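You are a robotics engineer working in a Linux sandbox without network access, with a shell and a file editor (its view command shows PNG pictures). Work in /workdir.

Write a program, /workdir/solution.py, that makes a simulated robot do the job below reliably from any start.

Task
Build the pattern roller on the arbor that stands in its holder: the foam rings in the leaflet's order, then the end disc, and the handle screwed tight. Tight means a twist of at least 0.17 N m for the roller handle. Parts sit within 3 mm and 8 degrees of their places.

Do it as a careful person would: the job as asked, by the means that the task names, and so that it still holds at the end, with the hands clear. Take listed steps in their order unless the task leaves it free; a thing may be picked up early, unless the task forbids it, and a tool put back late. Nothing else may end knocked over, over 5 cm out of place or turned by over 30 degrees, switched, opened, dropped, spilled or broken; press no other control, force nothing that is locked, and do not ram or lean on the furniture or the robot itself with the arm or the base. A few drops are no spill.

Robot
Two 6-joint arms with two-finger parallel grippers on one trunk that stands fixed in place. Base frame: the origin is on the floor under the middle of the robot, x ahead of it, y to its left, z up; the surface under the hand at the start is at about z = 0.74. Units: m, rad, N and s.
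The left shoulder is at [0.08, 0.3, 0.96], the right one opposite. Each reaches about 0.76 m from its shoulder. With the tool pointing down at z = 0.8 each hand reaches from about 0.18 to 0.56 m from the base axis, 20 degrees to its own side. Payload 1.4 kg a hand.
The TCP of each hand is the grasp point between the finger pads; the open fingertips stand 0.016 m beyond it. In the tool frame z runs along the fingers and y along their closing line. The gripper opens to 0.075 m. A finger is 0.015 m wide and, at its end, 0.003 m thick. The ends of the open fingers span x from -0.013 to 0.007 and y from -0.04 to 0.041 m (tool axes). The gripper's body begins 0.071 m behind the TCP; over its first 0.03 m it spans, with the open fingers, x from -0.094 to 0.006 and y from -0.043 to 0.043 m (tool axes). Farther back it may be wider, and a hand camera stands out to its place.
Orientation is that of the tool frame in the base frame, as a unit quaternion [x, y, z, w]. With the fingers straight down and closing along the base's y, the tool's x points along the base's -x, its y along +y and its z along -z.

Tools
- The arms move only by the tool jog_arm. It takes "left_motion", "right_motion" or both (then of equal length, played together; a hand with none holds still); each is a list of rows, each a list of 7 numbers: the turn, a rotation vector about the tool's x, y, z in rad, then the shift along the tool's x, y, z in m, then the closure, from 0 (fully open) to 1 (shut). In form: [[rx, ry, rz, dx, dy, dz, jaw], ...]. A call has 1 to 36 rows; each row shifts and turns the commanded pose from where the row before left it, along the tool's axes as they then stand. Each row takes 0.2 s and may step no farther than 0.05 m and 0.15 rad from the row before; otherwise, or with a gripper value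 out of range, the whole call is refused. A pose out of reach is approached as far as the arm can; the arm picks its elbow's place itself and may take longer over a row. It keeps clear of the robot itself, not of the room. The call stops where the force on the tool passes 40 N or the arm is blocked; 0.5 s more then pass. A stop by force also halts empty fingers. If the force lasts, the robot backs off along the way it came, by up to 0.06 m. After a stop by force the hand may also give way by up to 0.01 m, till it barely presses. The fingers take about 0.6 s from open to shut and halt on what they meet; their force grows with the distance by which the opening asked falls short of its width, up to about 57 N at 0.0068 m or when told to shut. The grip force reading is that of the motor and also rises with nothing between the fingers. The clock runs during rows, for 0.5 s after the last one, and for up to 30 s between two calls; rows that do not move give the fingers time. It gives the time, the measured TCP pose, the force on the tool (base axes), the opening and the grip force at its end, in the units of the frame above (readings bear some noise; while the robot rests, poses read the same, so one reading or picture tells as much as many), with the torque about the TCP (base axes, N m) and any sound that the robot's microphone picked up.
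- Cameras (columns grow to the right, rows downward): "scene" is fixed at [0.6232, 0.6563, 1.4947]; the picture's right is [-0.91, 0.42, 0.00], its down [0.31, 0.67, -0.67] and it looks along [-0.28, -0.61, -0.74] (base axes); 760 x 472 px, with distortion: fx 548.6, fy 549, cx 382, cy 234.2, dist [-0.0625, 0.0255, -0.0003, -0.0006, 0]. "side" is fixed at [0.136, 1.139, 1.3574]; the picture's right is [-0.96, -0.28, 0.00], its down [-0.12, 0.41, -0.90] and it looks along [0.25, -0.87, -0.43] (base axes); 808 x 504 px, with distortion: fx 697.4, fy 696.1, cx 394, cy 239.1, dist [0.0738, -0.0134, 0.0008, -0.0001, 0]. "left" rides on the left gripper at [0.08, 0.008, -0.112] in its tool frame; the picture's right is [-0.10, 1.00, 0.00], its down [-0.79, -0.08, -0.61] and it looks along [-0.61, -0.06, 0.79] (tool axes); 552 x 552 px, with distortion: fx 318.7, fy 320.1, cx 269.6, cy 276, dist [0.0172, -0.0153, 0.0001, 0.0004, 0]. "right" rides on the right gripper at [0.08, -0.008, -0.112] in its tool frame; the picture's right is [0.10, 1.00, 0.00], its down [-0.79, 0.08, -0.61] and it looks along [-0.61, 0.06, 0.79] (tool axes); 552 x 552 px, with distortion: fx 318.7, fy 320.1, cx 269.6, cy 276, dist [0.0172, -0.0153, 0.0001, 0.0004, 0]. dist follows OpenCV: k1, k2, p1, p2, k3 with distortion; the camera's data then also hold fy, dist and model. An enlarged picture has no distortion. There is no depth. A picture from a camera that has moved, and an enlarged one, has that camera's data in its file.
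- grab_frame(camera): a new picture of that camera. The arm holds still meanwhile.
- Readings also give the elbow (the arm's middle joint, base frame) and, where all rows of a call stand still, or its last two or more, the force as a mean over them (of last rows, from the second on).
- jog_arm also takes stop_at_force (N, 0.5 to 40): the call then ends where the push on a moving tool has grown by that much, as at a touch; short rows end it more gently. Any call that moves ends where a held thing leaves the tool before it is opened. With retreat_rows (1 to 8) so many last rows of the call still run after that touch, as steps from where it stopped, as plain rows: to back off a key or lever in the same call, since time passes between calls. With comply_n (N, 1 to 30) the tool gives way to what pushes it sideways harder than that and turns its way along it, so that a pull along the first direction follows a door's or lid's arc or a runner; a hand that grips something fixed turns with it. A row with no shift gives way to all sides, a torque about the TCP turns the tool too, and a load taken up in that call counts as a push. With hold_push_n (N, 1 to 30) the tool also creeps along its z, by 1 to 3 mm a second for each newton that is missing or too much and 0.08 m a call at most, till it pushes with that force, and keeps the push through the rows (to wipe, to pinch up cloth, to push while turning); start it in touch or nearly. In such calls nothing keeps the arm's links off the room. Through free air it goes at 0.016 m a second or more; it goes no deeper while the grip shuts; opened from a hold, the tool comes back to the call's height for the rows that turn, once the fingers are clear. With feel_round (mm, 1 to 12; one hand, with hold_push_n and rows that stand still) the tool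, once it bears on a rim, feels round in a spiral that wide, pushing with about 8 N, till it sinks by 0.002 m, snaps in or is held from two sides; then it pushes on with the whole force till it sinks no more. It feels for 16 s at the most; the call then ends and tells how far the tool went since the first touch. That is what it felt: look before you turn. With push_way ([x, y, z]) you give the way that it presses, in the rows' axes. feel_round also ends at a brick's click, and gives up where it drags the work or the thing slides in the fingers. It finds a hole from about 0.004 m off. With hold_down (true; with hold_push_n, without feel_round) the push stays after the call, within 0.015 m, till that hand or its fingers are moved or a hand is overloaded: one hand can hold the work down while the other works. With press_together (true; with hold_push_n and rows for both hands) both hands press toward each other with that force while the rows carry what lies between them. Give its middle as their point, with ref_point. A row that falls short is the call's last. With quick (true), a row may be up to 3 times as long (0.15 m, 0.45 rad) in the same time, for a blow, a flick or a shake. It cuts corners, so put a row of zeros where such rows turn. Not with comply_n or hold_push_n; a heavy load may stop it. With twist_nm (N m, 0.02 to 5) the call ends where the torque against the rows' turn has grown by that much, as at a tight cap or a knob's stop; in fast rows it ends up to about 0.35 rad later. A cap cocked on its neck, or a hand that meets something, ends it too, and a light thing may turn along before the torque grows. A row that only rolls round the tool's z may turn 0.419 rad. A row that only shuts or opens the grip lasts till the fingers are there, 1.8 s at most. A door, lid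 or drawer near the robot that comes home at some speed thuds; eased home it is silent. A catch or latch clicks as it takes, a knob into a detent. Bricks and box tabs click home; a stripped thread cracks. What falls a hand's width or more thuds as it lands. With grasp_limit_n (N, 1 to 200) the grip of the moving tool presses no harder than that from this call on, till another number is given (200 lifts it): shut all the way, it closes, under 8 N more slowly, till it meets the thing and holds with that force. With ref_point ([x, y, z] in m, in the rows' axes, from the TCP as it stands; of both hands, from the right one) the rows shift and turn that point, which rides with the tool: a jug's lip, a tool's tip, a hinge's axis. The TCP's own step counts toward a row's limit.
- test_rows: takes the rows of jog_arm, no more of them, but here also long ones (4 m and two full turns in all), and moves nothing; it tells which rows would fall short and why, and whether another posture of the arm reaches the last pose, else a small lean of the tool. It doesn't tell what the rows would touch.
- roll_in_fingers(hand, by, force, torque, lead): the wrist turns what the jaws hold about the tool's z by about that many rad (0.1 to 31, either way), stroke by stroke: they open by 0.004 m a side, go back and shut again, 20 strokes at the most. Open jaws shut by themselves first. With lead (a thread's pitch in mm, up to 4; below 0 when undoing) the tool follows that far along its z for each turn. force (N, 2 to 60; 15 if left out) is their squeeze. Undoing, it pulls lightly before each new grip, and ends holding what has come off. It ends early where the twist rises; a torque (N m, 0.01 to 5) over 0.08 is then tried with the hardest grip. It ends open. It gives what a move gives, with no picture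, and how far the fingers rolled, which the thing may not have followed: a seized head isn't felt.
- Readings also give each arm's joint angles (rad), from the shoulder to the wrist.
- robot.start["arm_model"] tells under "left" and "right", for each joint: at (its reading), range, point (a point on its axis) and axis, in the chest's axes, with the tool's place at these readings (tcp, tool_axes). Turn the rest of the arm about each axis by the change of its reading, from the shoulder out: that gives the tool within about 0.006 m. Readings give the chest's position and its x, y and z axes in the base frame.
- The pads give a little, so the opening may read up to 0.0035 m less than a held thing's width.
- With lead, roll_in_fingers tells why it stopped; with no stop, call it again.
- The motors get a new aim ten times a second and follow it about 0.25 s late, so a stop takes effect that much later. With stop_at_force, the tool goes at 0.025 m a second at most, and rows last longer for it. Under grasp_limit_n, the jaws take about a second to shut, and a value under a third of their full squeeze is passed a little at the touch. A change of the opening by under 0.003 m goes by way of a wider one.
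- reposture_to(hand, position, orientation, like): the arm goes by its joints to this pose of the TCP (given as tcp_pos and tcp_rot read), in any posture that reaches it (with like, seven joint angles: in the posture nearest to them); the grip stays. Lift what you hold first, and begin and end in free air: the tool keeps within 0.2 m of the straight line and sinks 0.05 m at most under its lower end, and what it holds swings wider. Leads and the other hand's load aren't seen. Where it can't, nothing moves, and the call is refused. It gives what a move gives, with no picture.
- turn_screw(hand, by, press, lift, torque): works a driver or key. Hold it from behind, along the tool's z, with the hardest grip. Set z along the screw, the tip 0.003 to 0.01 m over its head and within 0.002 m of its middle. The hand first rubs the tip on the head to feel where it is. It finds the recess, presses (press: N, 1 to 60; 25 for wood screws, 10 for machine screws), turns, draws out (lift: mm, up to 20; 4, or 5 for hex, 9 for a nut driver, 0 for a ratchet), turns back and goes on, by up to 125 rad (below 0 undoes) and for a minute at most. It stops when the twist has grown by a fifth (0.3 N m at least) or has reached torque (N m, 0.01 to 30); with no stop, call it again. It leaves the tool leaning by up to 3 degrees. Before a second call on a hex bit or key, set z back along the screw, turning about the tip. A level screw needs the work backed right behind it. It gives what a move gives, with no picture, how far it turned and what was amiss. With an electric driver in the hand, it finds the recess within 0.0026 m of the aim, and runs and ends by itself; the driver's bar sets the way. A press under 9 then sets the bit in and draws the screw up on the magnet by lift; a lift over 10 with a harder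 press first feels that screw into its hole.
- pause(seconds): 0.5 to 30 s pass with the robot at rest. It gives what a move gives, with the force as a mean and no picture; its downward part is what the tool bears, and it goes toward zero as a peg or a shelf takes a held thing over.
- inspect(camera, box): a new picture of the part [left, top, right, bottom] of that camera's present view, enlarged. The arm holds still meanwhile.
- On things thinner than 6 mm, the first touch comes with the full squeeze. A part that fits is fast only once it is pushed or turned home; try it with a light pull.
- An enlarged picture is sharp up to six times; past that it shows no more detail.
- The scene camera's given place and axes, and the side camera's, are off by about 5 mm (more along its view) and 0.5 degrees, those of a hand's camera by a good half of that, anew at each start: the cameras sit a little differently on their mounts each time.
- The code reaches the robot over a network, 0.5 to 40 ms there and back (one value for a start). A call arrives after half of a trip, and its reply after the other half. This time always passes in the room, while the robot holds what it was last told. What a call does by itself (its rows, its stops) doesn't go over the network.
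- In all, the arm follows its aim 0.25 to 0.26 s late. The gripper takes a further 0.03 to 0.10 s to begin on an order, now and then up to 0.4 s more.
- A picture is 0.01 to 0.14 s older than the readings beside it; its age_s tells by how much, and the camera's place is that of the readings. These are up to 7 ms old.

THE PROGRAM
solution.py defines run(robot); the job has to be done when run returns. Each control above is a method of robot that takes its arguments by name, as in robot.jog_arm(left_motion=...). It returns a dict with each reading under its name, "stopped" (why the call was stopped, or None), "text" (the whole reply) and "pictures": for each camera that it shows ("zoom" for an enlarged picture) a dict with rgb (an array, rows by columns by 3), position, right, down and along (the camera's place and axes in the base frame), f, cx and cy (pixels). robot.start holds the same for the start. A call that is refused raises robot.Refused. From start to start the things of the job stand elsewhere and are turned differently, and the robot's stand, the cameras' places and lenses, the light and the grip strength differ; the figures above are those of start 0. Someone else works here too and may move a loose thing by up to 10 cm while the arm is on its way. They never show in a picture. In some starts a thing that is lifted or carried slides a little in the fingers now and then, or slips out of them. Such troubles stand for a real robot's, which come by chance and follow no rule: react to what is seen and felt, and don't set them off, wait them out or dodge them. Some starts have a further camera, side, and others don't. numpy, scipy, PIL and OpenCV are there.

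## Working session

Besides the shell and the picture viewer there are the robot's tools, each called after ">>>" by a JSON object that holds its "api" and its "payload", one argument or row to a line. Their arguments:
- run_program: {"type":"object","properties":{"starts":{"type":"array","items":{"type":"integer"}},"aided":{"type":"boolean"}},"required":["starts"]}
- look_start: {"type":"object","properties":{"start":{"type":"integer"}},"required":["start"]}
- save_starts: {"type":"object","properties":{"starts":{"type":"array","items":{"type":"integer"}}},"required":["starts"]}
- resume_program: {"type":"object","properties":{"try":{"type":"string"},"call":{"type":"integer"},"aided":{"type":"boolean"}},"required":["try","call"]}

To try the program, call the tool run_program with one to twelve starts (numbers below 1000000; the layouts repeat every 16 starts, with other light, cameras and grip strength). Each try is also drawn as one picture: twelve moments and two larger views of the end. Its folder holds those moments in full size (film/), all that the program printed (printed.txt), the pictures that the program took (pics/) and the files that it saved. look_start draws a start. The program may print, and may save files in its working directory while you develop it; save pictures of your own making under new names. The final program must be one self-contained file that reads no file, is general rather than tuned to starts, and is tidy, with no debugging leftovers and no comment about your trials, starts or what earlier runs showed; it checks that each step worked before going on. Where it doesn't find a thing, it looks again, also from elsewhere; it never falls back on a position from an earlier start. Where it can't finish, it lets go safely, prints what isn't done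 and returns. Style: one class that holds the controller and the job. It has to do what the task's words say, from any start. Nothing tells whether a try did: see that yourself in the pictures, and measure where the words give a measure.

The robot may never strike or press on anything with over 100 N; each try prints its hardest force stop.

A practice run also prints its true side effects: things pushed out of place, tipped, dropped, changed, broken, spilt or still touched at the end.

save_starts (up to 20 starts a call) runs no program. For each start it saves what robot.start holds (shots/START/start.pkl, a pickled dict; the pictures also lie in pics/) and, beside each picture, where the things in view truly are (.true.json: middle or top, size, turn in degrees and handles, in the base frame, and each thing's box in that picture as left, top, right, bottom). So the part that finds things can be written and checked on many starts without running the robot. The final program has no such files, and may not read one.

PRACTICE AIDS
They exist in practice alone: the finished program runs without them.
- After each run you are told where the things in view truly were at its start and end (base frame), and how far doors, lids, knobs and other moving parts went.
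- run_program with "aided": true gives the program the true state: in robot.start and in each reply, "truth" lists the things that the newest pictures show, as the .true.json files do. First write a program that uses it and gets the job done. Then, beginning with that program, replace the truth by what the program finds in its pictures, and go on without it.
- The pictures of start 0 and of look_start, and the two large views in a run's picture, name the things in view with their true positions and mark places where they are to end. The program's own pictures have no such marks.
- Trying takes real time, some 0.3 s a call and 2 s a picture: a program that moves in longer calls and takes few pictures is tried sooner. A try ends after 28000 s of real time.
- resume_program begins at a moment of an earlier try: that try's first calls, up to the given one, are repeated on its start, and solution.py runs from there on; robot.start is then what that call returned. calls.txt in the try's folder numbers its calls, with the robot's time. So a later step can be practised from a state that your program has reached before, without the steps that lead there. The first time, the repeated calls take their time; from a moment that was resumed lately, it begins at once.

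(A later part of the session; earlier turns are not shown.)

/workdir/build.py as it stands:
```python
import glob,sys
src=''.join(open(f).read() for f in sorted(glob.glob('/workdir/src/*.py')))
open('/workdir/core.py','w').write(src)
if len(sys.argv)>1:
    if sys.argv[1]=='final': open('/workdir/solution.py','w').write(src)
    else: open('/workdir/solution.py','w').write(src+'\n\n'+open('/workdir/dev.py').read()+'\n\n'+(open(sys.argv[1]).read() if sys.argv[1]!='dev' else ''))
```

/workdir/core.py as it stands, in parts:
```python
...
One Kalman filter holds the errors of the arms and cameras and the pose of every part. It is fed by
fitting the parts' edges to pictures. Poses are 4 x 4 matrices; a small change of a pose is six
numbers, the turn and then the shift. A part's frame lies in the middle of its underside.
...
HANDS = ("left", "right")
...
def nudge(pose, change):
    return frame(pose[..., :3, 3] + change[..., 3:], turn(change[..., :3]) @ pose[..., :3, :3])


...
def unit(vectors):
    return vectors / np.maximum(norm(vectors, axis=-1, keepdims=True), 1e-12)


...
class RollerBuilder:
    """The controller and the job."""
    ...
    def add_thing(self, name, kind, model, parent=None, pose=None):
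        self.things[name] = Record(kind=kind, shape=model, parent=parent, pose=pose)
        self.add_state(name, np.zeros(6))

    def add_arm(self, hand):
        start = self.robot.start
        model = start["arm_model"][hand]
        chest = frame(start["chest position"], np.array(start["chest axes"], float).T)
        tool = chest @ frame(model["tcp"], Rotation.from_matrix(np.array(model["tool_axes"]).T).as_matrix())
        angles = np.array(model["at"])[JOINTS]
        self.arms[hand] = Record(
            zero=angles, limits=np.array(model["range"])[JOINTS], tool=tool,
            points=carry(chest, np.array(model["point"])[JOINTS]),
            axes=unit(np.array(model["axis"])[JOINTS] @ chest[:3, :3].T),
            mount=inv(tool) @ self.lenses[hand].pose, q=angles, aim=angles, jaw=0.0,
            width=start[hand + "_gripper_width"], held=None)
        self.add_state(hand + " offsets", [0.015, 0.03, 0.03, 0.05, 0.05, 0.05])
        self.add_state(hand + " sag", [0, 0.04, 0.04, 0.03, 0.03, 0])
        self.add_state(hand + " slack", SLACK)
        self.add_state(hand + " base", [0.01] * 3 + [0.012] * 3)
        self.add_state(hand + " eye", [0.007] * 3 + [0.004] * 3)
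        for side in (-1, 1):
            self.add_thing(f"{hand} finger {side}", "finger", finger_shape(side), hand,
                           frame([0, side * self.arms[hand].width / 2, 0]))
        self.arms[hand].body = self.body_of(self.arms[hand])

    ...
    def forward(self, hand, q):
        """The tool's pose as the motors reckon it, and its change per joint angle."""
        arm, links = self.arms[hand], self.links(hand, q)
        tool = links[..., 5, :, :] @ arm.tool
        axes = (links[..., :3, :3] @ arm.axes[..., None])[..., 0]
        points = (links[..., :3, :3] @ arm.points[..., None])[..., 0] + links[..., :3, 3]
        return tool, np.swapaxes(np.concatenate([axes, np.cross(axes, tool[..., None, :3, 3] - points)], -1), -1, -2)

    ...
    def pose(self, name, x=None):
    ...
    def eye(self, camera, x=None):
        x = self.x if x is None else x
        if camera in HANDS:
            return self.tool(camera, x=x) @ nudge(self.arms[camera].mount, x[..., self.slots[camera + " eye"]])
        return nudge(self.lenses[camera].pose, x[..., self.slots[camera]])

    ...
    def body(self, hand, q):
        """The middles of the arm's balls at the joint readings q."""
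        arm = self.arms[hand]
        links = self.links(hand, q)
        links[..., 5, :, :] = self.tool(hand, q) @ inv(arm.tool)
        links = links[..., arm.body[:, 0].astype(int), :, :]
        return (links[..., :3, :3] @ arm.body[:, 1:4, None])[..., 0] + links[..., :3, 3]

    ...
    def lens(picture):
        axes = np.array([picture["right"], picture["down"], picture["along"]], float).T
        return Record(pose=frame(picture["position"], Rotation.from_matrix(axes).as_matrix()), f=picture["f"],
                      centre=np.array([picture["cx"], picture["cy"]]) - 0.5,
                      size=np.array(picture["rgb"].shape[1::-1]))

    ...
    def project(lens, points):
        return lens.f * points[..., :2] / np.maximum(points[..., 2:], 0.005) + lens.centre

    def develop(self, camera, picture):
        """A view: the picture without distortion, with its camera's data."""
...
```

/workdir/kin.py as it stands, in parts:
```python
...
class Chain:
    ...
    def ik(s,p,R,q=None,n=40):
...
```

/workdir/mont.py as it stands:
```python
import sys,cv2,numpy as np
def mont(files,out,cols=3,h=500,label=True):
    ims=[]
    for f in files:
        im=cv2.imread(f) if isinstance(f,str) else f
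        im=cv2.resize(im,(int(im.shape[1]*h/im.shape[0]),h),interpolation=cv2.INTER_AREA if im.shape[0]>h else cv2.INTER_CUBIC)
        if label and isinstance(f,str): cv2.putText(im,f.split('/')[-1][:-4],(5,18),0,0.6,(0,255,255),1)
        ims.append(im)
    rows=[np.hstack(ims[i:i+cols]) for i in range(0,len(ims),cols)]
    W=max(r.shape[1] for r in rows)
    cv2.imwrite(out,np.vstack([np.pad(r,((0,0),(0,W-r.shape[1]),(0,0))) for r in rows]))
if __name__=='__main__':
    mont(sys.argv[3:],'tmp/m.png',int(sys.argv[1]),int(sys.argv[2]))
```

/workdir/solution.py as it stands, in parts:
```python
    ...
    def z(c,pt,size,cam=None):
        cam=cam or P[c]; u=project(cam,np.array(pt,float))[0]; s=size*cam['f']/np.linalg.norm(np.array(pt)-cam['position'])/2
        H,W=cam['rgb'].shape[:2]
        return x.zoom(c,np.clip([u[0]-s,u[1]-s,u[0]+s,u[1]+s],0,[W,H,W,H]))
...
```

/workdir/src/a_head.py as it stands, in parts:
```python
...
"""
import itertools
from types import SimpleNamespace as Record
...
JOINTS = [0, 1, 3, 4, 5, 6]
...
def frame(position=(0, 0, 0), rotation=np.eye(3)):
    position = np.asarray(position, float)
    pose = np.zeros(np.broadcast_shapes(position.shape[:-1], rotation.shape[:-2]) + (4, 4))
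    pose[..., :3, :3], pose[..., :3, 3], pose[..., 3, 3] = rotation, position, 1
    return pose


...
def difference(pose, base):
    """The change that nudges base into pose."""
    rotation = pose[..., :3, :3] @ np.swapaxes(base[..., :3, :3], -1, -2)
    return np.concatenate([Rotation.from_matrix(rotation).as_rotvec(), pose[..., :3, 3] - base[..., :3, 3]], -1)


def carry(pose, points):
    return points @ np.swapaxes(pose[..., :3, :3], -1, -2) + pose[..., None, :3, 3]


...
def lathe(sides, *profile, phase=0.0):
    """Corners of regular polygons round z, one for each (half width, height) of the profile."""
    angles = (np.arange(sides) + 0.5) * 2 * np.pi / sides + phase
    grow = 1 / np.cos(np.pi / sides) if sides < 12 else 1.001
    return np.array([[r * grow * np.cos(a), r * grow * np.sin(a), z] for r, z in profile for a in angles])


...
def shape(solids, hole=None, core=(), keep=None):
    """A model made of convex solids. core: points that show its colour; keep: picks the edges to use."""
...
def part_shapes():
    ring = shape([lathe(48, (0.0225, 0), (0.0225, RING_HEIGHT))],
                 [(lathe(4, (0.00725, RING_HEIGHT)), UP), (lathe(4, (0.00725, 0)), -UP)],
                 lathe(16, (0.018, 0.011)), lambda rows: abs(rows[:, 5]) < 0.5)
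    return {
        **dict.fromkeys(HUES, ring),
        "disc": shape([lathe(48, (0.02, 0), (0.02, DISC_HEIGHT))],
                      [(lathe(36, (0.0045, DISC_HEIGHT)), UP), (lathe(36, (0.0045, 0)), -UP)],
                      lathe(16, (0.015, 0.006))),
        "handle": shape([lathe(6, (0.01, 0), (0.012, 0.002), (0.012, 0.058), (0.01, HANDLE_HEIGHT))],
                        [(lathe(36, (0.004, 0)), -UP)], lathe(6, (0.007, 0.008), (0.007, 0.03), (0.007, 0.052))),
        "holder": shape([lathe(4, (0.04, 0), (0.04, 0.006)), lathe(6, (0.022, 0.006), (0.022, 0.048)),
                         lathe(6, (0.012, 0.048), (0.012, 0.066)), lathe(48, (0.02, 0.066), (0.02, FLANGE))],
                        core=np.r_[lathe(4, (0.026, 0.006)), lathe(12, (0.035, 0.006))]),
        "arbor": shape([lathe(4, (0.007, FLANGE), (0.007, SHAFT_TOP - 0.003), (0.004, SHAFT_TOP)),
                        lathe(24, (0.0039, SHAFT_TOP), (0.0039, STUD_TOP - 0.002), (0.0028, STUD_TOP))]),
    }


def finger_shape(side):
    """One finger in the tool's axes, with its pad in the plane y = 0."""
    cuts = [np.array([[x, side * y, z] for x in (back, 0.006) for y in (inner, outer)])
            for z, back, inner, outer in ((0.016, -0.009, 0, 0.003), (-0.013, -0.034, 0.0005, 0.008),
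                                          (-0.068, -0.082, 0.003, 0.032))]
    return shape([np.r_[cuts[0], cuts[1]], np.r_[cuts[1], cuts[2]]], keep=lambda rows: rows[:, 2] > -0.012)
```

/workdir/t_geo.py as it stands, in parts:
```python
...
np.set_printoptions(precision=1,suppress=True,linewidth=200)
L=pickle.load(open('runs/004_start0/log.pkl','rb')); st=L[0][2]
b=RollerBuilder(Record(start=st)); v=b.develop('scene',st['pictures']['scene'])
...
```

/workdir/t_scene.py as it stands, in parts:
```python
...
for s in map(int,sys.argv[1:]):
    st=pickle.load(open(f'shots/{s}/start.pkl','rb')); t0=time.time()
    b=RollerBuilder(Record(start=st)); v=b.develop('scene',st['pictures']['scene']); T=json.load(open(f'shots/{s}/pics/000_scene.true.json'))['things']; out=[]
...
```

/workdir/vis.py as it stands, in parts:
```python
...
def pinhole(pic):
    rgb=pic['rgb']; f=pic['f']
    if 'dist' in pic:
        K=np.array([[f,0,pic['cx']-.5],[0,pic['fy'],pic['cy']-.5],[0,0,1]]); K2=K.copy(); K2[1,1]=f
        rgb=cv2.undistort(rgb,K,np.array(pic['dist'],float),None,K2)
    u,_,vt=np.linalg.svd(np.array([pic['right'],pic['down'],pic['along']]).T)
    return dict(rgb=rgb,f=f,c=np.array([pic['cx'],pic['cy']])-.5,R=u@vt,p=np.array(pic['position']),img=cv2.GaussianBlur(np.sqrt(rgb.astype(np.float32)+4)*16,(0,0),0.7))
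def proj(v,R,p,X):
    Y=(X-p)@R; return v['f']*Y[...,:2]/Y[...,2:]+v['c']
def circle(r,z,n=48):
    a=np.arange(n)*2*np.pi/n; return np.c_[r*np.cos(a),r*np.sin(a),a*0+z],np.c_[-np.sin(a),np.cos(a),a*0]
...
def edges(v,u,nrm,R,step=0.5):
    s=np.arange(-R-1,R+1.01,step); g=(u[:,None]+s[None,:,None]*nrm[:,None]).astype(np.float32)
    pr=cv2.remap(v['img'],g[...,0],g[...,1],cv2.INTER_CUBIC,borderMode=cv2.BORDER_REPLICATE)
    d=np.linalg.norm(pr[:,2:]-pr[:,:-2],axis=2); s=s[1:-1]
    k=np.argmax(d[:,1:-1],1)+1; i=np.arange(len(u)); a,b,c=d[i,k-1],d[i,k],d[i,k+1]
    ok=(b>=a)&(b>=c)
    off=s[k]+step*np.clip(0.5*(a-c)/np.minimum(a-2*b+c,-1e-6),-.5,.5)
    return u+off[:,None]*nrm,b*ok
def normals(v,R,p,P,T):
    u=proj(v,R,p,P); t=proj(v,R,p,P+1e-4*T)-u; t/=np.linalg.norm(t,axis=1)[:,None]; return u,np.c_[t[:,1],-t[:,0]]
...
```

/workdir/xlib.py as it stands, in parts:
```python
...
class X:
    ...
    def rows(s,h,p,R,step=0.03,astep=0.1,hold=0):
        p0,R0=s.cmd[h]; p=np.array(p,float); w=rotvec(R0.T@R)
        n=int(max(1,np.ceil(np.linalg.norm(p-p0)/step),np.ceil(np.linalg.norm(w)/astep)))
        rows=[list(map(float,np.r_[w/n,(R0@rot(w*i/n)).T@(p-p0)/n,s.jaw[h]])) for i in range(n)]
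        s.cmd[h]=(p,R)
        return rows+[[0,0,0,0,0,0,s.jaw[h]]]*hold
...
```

View /workdir/tmp/m.png

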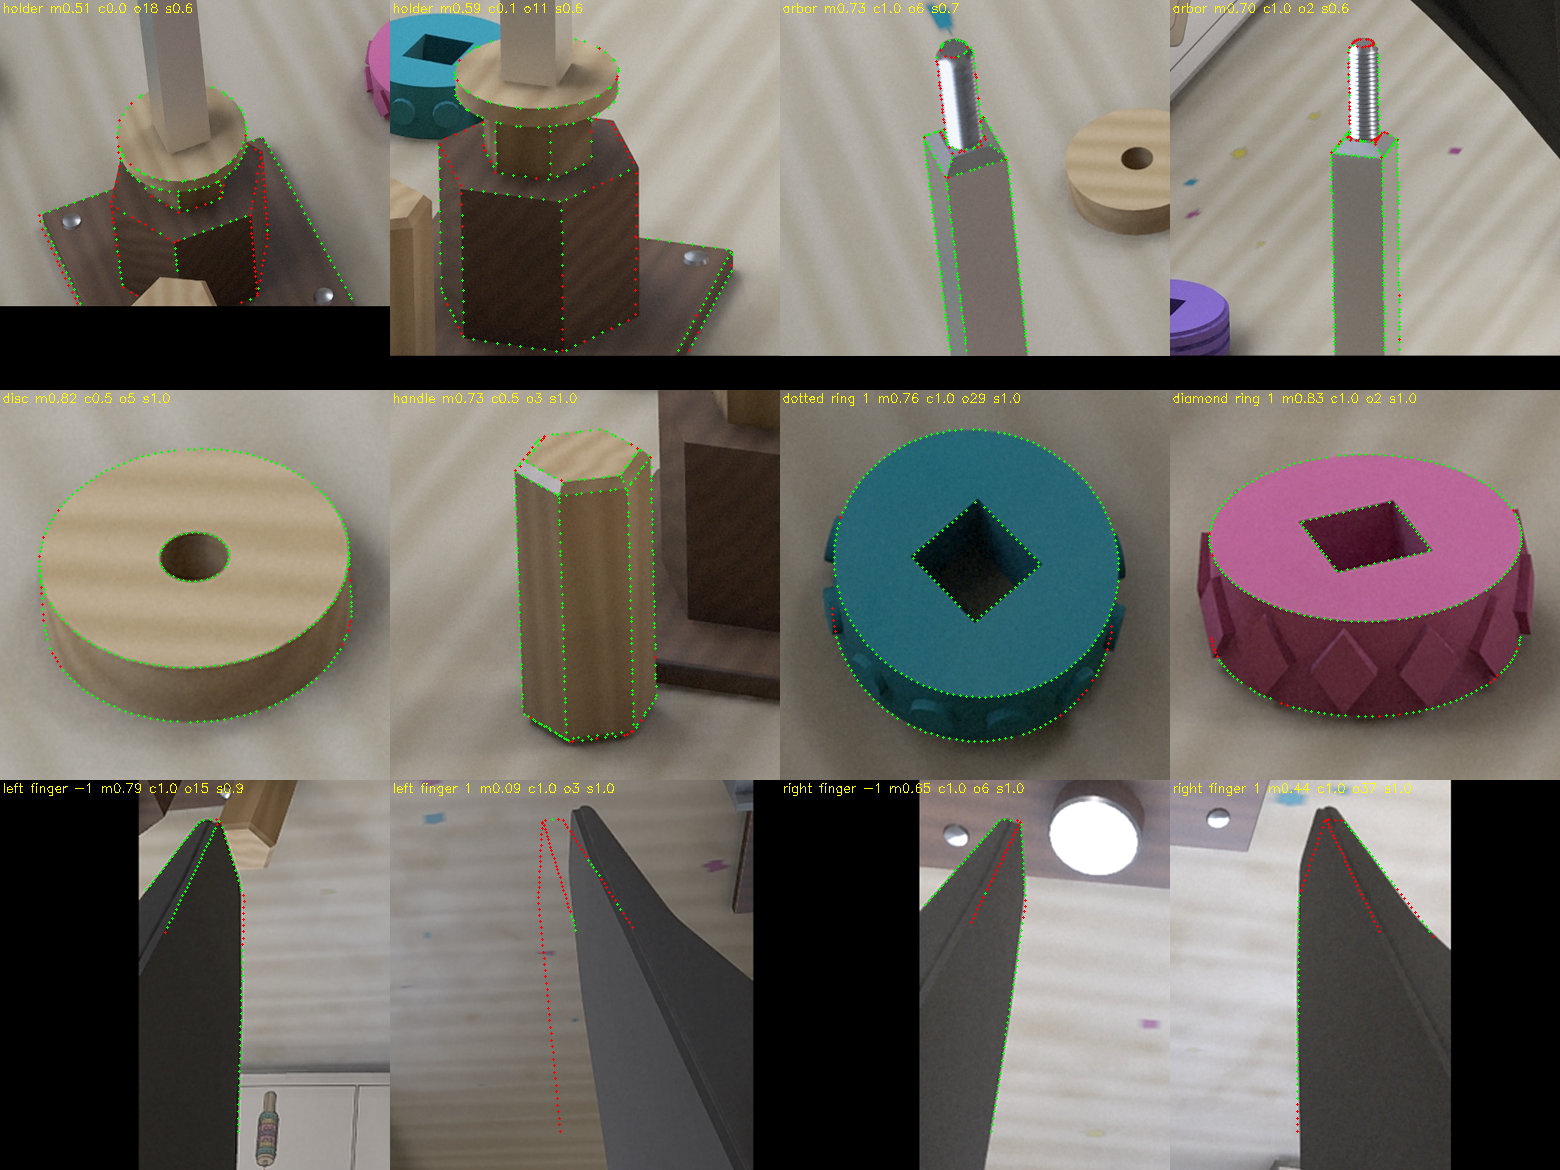

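```bash
cd /workdir; cat > t_fing.py <<'EOF'
from core import *
import pickle,vis
from scipy.optimize import least_squares
from mont import mont
np.set_printoptions(precision=2,suppress=True,linewidth=200)
V=[]
for s in range(20):
    st=pickle.load(open(f'shots/{s}/start.pkl','rb')); b=RollerBuilder(Record(start=st))
    for h in HANDS:
        v=vis.pinhole(st['pictures'][h]); v['M']=b.arms[h].mount; v['w']=0.075; V.append(v)
print(np.mean([v['M'] for v in V[::2]],0)*1e3, np.std([v['M'] for v in V[::2]],0)[:3].ravel()*1e3)
Z=[(c,r['pictures']['zoom']) for k,c,r in pickle.load(open('runs/004_start0/log.pkl','rb')) if k=='zoom' and c in HANDS]
for (c,p),w in zip(Z,(.075,.075,.0449)):
    v=vis.pinhole(p); v['M']=V[HANDS.index(c)]['M']; v['w']=w; V.append(v)
g0=np.array([-9,6,0,3,-34,6,0.5,8,0,16])*1e-3
def model(g,w):
    L=[]
    for s in(-1,1):
        y=lambda a:s*(w/2+a)
        L+=[vis.seg((g[1],y(g[3]),.016),(g[5],y(g[7]),-.013),10),vis.seg((g[1],y(g[2]),.016),(g[0],y(g[8]),g[9]),6),vis.seg((g[0],y(g[8]),g[9]),(g[4],y(g[6]),-.013),10),vis.seg((g[1],y(g[2]+.001),.016),(g[1],y(g[3]-.001),.016),2)]
    return vis.cat(L)
def ps(v,x): T=nudge(v['M'],x); return T[:3,:3],T[:3,3]
sd=np.array([.005]*3+[.003]*3); rng=np.random.default_rng(0); g=g0.copy()
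for v in V:
    P,T=model(g,v['w']); gray=cv2.GaussianBlur(v['img'].mean(2),(0,0),1); best=None; mu=np.zeros(6); k=v['f']/320
    for sc in (1.2,.5,.2):
        for x in mu+rng.normal(size=(300,6))*sd*sc*[0,0,0,1,1,1]:
            u,n=vis.normals(v,*ps(v,x),P,T); f=lambda a:cv2.remap(gray,a[None].astype(np.float32),None,1,borderMode=1)[0]
            e=np.minimum(abs(f(u+1.5*k*n)-f(u-1.5*k*n)),40).mean()
            if best is None or e>best[0]: best=(e,x)
        mu=best[1]
    v['x']=mu
for it in range(5):
    for v in V:
        u,v['n']=vis.normals(v,*ps(v,v['x']),*model(g,v['w'])); v['e'],w=vis.edges(v,u,v['n'],3 if v['f']<400 else 5); v['ok']=w>6
    def res(z):
        g=z[:10]*1e-3; Ps={w:model(g,w)[0] for w in(.075,.0449)}
        return np.concatenate([np.r_[((vis.proj(v,*ps(v,x*sd),Ps[v['w']])-v['e'])*v['n']).sum(1)*v['ok']/0.5,x] for v,x in zip(V,z[10:].reshape(-1,6))]+[(g-g0)/.002])
    S=np.zeros((len(V)*62+10,10+6*len(V))); S[:,:10]=1
    for i in range(len(V)): S[i*62:i*62+62,10+6*i:16+6*i]=1
    o=least_squares(res,np.r_[g*1e3,np.concatenate([v['x']/sd for v in V])],loss='soft_l1',jac_sparsity=S,max_nfev=15); g=o.x[:10]*1e-3
    for v,x in zip(V,o.x[10:].reshape(-1,6)): v['x']=x*sd
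    X=np.array([v['x'] for v in V[:40]])*1e3; print(g*1e3,'mad %.2f'%(np.median(abs(o.fun))*.5),X.mean(0),X.std(0))
print([v['x']*1e3 for v in V[:2]+V[-3:]])
ims=[]
for v in V[-3:]:
    im=(255*(v['rgb'][...,::-1]/255)**.6).astype(np.uint8)
    for a in vis.proj(v,*ps(v,v['x']),model(g,v['w'])[0]): cv2.circle(im,tuple(np.round(a).astype(int).tolist()),1,(0,255,0),-1)
    ims.append(im[130:])
mont(ims,'tmp/m.png',3,400)
EOF
python3 t_fing.py
```

```text
[[ -97.97 -786.86 -609.31   79.98]
 [ 995.19  -77.28  -60.22    7.87]
 [   0.3  -612.28  790.64 -111.59]
 [   0.      0.      0.   1000.  ]] [0.76 0.52 0.68 0.61 0.08 0.93 0.67 0.48 0.87 0.66 0.51 0.18]
[ -7.69   5.68   0.27   3.13 -30.85   5.65   1.11   8.34   0.13  14.02] mad 0.15 [ 0.03 -0.14 -1.69 -0.45 -0.09  0.3 ] [2.19 1.4  3.04 2.23 2.23 2.55]
[ -6.75   5.62   0.42   3.28 -30.86   5.62   1.06   8.44   0.17  14.46] mad 0.15 [ 0.16 -0.18 -1.64 -0.26 -0.08 -0.05] [2.59 1.8  3.3  2.25 2.18 2.56]
[ -6.54   5.61   0.48   3.29 -30.92   5.56   1.06   8.48   0.24  14.95] mad 0.13 [ 0.13 -0.18 -1.84 -0.25 -0.1  -0.1 ] [2.53 1.85 3.43 2.25 2.19 2.58]
[ -6.43   5.63   0.49   3.28 -30.95   5.56   1.05   8.49   0.26  15.12] mad 0.13 [ 0.13 -0.18 -1.82 -0.25 -0.1  -0.08] [2.59 1.78 3.35 2.24 2.19 2.59]
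[ -6.38   5.63   0.5    3.27 -30.95   5.53   1.05   8.52   0.26  15.14] mad 0.13 [ 0.2  -0.18 -1.82 -0.24 -0.09 -0.09] [2.7  1.81 3.36 2.25 2.2  2.57]
[array([ 0.76,  1.97, -4.35,  1.14,  4.59,  3.56]), array([ 1.11,  0.11, -1.89, -3.48, -0.01,  3.71]), array([ 1.74,  2.69, -3.46,  1.03,  4.83,  3.3 ]), array([ 1.56,  0.32, -1.37, -3.54,  0.12,  3.22]), array([ 3.64,  2.67, -2.46,  1.39,  5.19,  2.81])]
```

View /workdir/tmp/m.png

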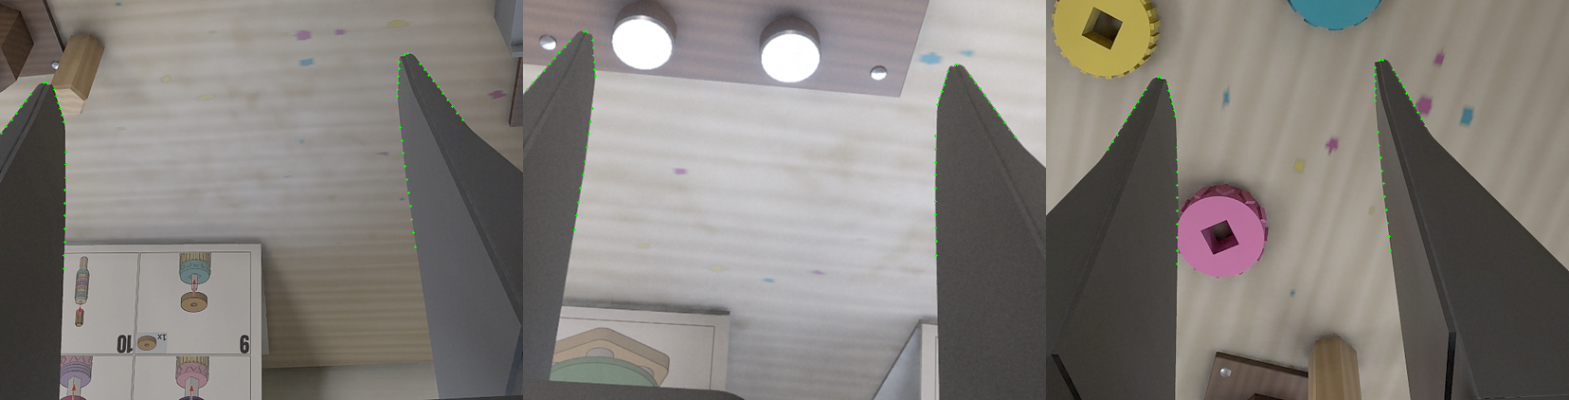

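```bash
cd /workdir; python3 - <<'EOF'
import re
s=open('src/a_head.py').read()
i=s.index('def finger_shape')
s=s[:i]+'''@functools.cache
def finger_shape(width):
    """Both fingers at this opening, in the tool's frame. The outline of their tips serves as edges."""
    cuts = [np.array([[x, width / 2 + y, z] for x in (back, 0.0056) for y in (inner, outer)])
            for z, back, inner, outer in ((0.0159, -0.0057, 0.0004, 0.0033), (-0.013, -0.031, 0.001, 0.0085),
                                          (-0.068, -0.08, 0.003, 0.032))]
    return shape([np.r_[cuts[i], cuts[i + 1]] * [1, side, 1] for i in (0, 1) for side in (-1, 1)],
                 keep=lambda rows: (rows[:, 2] > -0.012) & ((rows[:, 0] < 0.0055) | (abs(rows[:, 1]) > width / 2 + 0.0012)))


'''
s=s.replace("import itertools","import functools\nimport itertools").replace("lathe(6, (0.022, 0.006), (0.022, 0.048))","lathe(6, (0.0222, 0.006), (0.0222, 0.048))")
open('src/a_head.py','w').write(s)
s=open('src/b_est.py').read()
i=s.index('        for side in (-1, 1):'); j=s.index('        self.arms[hand].body')
s=s[:i]+'        self.add_thing(hand + " fingers", "fingers", finger_shape(0.075), hand, np.eye(4))\n'+s[j:]
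open('src/b_est.py','w').write(s)
EOF
python3 build.py; python3 - <<'EOF'
from core import *
import pickle
from kin import Chain
np.set_printoptions(precision=3,suppress=True,linewidth=200)
L=pickle.load(open('runs/003_start0/log.pkl','rb')); st=L[0][2]; b=RollerBuilder(Record(start=st)); c=Chain(st['arm_model']['left'],np.array([0,0,.96]))
A=[];B=[];E=[]
for k,a,r in L:
    if k=='go' and a[0]=='left':
        q=np.array(r['left_joint angles'])[JOINTS]; T,J=b.forward('left',q)
        A.append(c.ik(*a[1],q)[0]-q); B.append(J.T@np.r_[r['left_ft_torque'],r['left_contact_force']])
        E.append(difference(frame(r['left_tcp_pos'],Rotation.from_quat(r['left_tcp_rot']).as_matrix()),T))
A=np.array(A)[1:];B=np.array(B)[1:]
print('fk err',np.mean(E,0)*1e3,np.std(E,0)*1e3)
for i in range(6):
    p=np.polyfit(A[:,i],B[:,i],1); print(i,p,np.std(B[:,i]-np.polyval(p,A[:,i])),np.percentile(A[24:,i],[5,15,30,70,85,95])*1e3)
print(L[-2][2]['text'])
ims=[]
for s in (0,9,13,14):
    st=pickle.load(open(f'shots/{s}/start.pkl','rb')); b=RollerBuilder(Record(start=st)); v=b.develop('scene',st['pictures']['scene'])
    im=(255*(v.rgb[...,::-1]/255)**.6).astype(np.uint8).copy()
    P=np.array([[x,y,0.893] for x,y in((.14,.42),(.14,-.42),(-.1,-.42),(-.1,.42))]); cv2.polylines(im,[b.project(v,carry(inv(v.pose),P)).astype(np.int32)],True,(0,255,0))
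    for h in HANDS:
        X=carry(inv(v.pose),b.body(h,b.arms[h].q))
        for x,r in zip(X,b.arms[h].body[:,4]): cv2.circle(im,tuple(b.project(v,x).astype(int).tolist()),int(r*v.f/x[2]),(0,0,255))
    ims.append(im)
from mont import mont
mont(ims,'tmp/m.png',2,440)
EOF
```

```text
fk err [ 0.    -0.158  0.112  0.147 -0.008  0.079] [0.912 1.259 1.091 0.199 0.23  0.246]
0 [-34.795   0.034] 0.3332316784228136 [-7.655 -6.766 -2.294  5.659  8.754 15.072]
1 [22.044  0.32 ] 0.5774994477667481 [-25.208 -21.236 -14.775  17.485  21.159  23.027]
2 [-107.731   -0.248] 0.7909538772571181 [-26.032 -25.212 -22.831  -1.002  13.693  18.73 ]
3 [43.849 -0.061] 1.0166568638453914 [-23.14  -19.628 -12.758  19.596  23.36   24.6  ]
4 [2.569 0.004] 0.18250673977879858 [-16.005 -13.667 -12.835  14.325  17.418  19.762]
5 [-9.424  0.024] 0.11915662459489454 [-16.298 -15.086 -11.196  17.363  20.1    25.913]
t: 108.0
left_tcp_pos: [0.408, 0.2931, 0.9515]
left_tcp_rot: [0.54, 0.834, -0.04, 0.107]
left_contact_force: [-5.8, -1.1, -2.2]
left_mean force: [-7.27, -0.46, -2.94]
left_ft_torque: [0.1, -0.09, 0.08]
left_gripper_width: 0.075
left_grip_force: 0.0
left_joint angles: [0.047, 0.232, 0.0, 1.66, 1.103, 1.395, -1.089]
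left_elbow: [0.1409, 0.2959, 1.217]
right_tcp_pos: [0.3003, -0.3522, 0.999]
right_tcp_rot: [0.004, 0.999, -0.005, 0.054]
right_contact_force: [1.1, 0.0, -0.3]
right_mean force: [1.49, 0.22, -0.01]
right_ft_torque: [-0.08, -0.04, -0.05]
right_gripper_width: 0.075
right_grip_force: 0.1
right_joint angles: [-0.188, -0.033, 0.0, 1.77, 1.297, 1.562, -0.182]
right_elbow: [0.0709, -0.3019, 1.2239]
left joints allow a turn about the tool's z of: [0.873, -3.316]
chest position: [-0.0001, -0.0, 0.96]
chest axes: [[1.0, 0.0, 0.0], [0.0, 1.0, 0.0], [0.0, 0.0, 1.0]]
```

View /workdir/tmp/m.png

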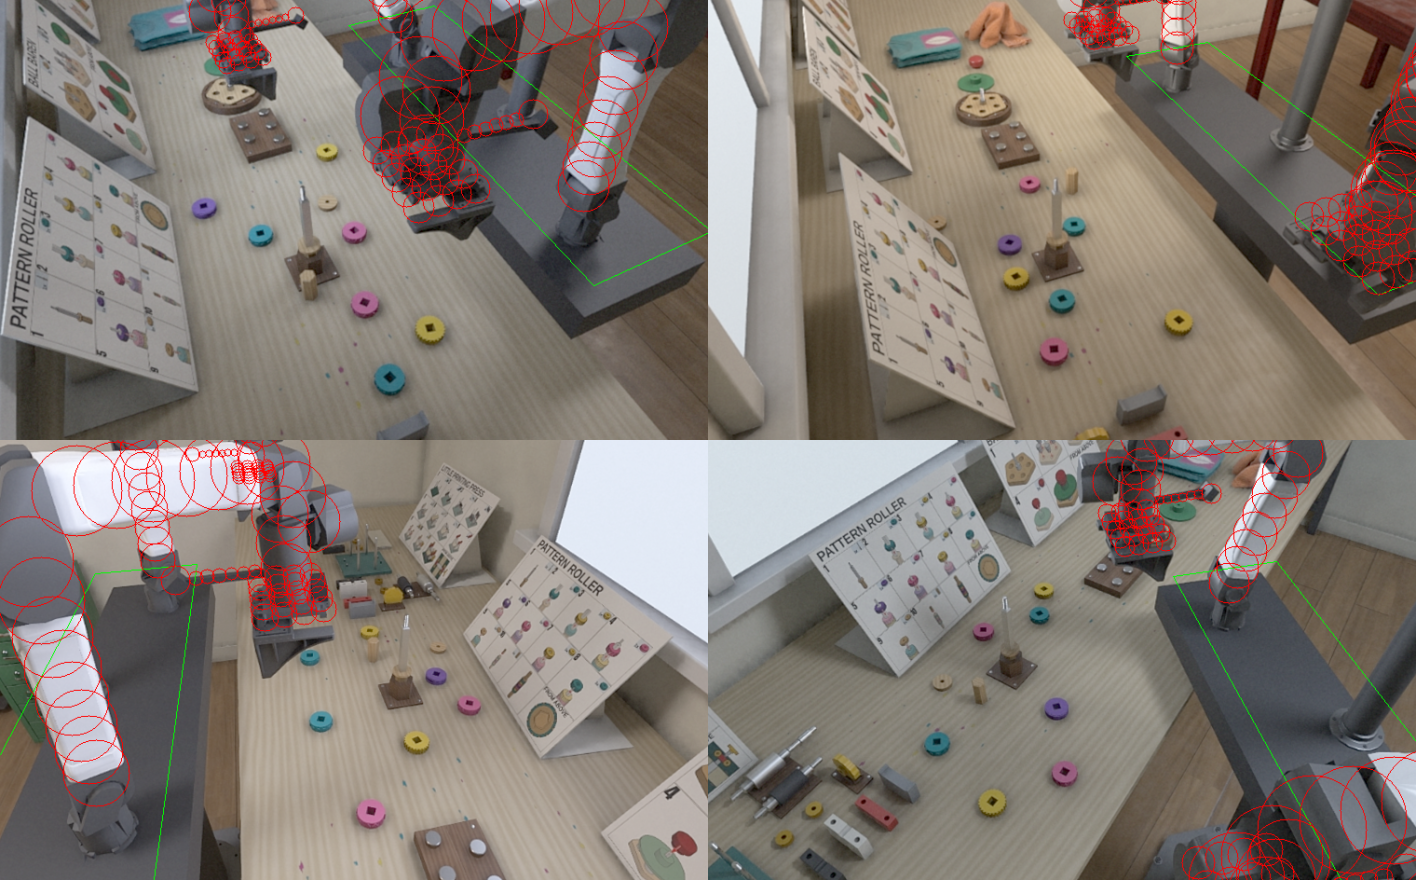

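```bash
cd /workdir; python3 - <<'EOF'
from core import *
import pickle
from kin import Chain
np.set_printoptions(precision=3,suppress=True,linewidth=200)
def tri(obs):
    A=np.zeros((3,3));B=np.zeros(3)
    for s,u in obs:
        l=RollerBuilder.lens(pickle.load(open(f'shots/{s}/start.pkl','rb'))['pictures']['scene']); d=unit(l.pose[:3,:3]@np.r_[(np.array(u)*472/440-l.centre)/l.f,1]); M=np.eye(3)-np.outer(d,d); A+=M;B+=M@l.pose[:3,3]
    return solve(A,B)
print(tri([(0,(577,312)),(9,(657,316))]),tri([(0,(572,336)),(9,(648,342))]),tri([(9,(418,62)),(14,(448,145)),(13,(210,147))]),tri([(9,(408,84)),(14,(448,168))]))
L=pickle.load(open('runs/003_start0/log.pkl','rb')); st=L[0][2]; b=RollerBuilder(Record(start=st)); c=Chain(st['arm_model']['left'],np.array([0,0,.96]))
A=[];B=[];Js=[];W=[]
for k,a,r in L:
    if k=='go' and a[0]=='left':
        q=np.array(r['left_joint angles'])[JOINTS]; T,J=b.forward('left',q); F=r.get('left_mean force',r['left_contact_force'])
        A.append(c.ik(*a[1],q)[0]-q); B.append(np.r_[J[3:,:3].T@F,J[:3,3:].T@r['left_ft_torque']]); Js.append(J); W.append(np.r_[r['left_ft_torque'],F])
A=np.array(A)[1:];B=np.array(B)[1:]; Js=Js[1:]; W=np.array(W)[1:]
for i in range(6):
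    p=np.polyfit(A[:,i],B[:,i],1); print(i,p,np.std(B[:,i]-np.polyval(p,A[:,i])))
for nm,f in [('pinv',lambda J:np.r_[np.linalg.pinv(J[:3].T),np.linalg.pinv(J[3:].T)]),('inv',lambda J:inv(J.T))]:
  for sl in (np.s_[:3],np.s_[3:]):
    M=np.vstack([(f(J)*a)[sl] for J,a in zip(Js,A)]); k=np.linalg.lstsq(M,W[:,sl].ravel())[0]; print(nm,k,np.std(M@k-W[:,sl].ravel()))
EOF
```

```text
[0.2   0.449 0.905] [0.193 0.455 0.849] [ 0.272 -0.148  1.081] [ 0.184 -0.384  0.843]
0 [-37.724   0.053] 0.3273366894071349
1 [24.374  0.304] 0.5902765993311373
2 [-108.423   -0.28 ] 0.80677351283835
3 [-5.312  0.009] 0.03429354240066757
4 [-5.306  0.008] 0.02504432324209932
5 [-4.786  0.023] 0.037358435573378326
pinv [  3.666  -1.686  -1.857 -16.301  -6.2    -8.125] 0.03453252519274155
pinv [ -44.751  -26.661 -161.359   -3.453   13.652   -4.022] 1.7086759841608061
inv [ 6.641 -0.526  0.481 -4.231 -3.805 -4.421] 0.037072551645886645
inv [-23.951 -41.17  -35.936  -6.665 -20.484  -3.316] 1.121704302512227
```

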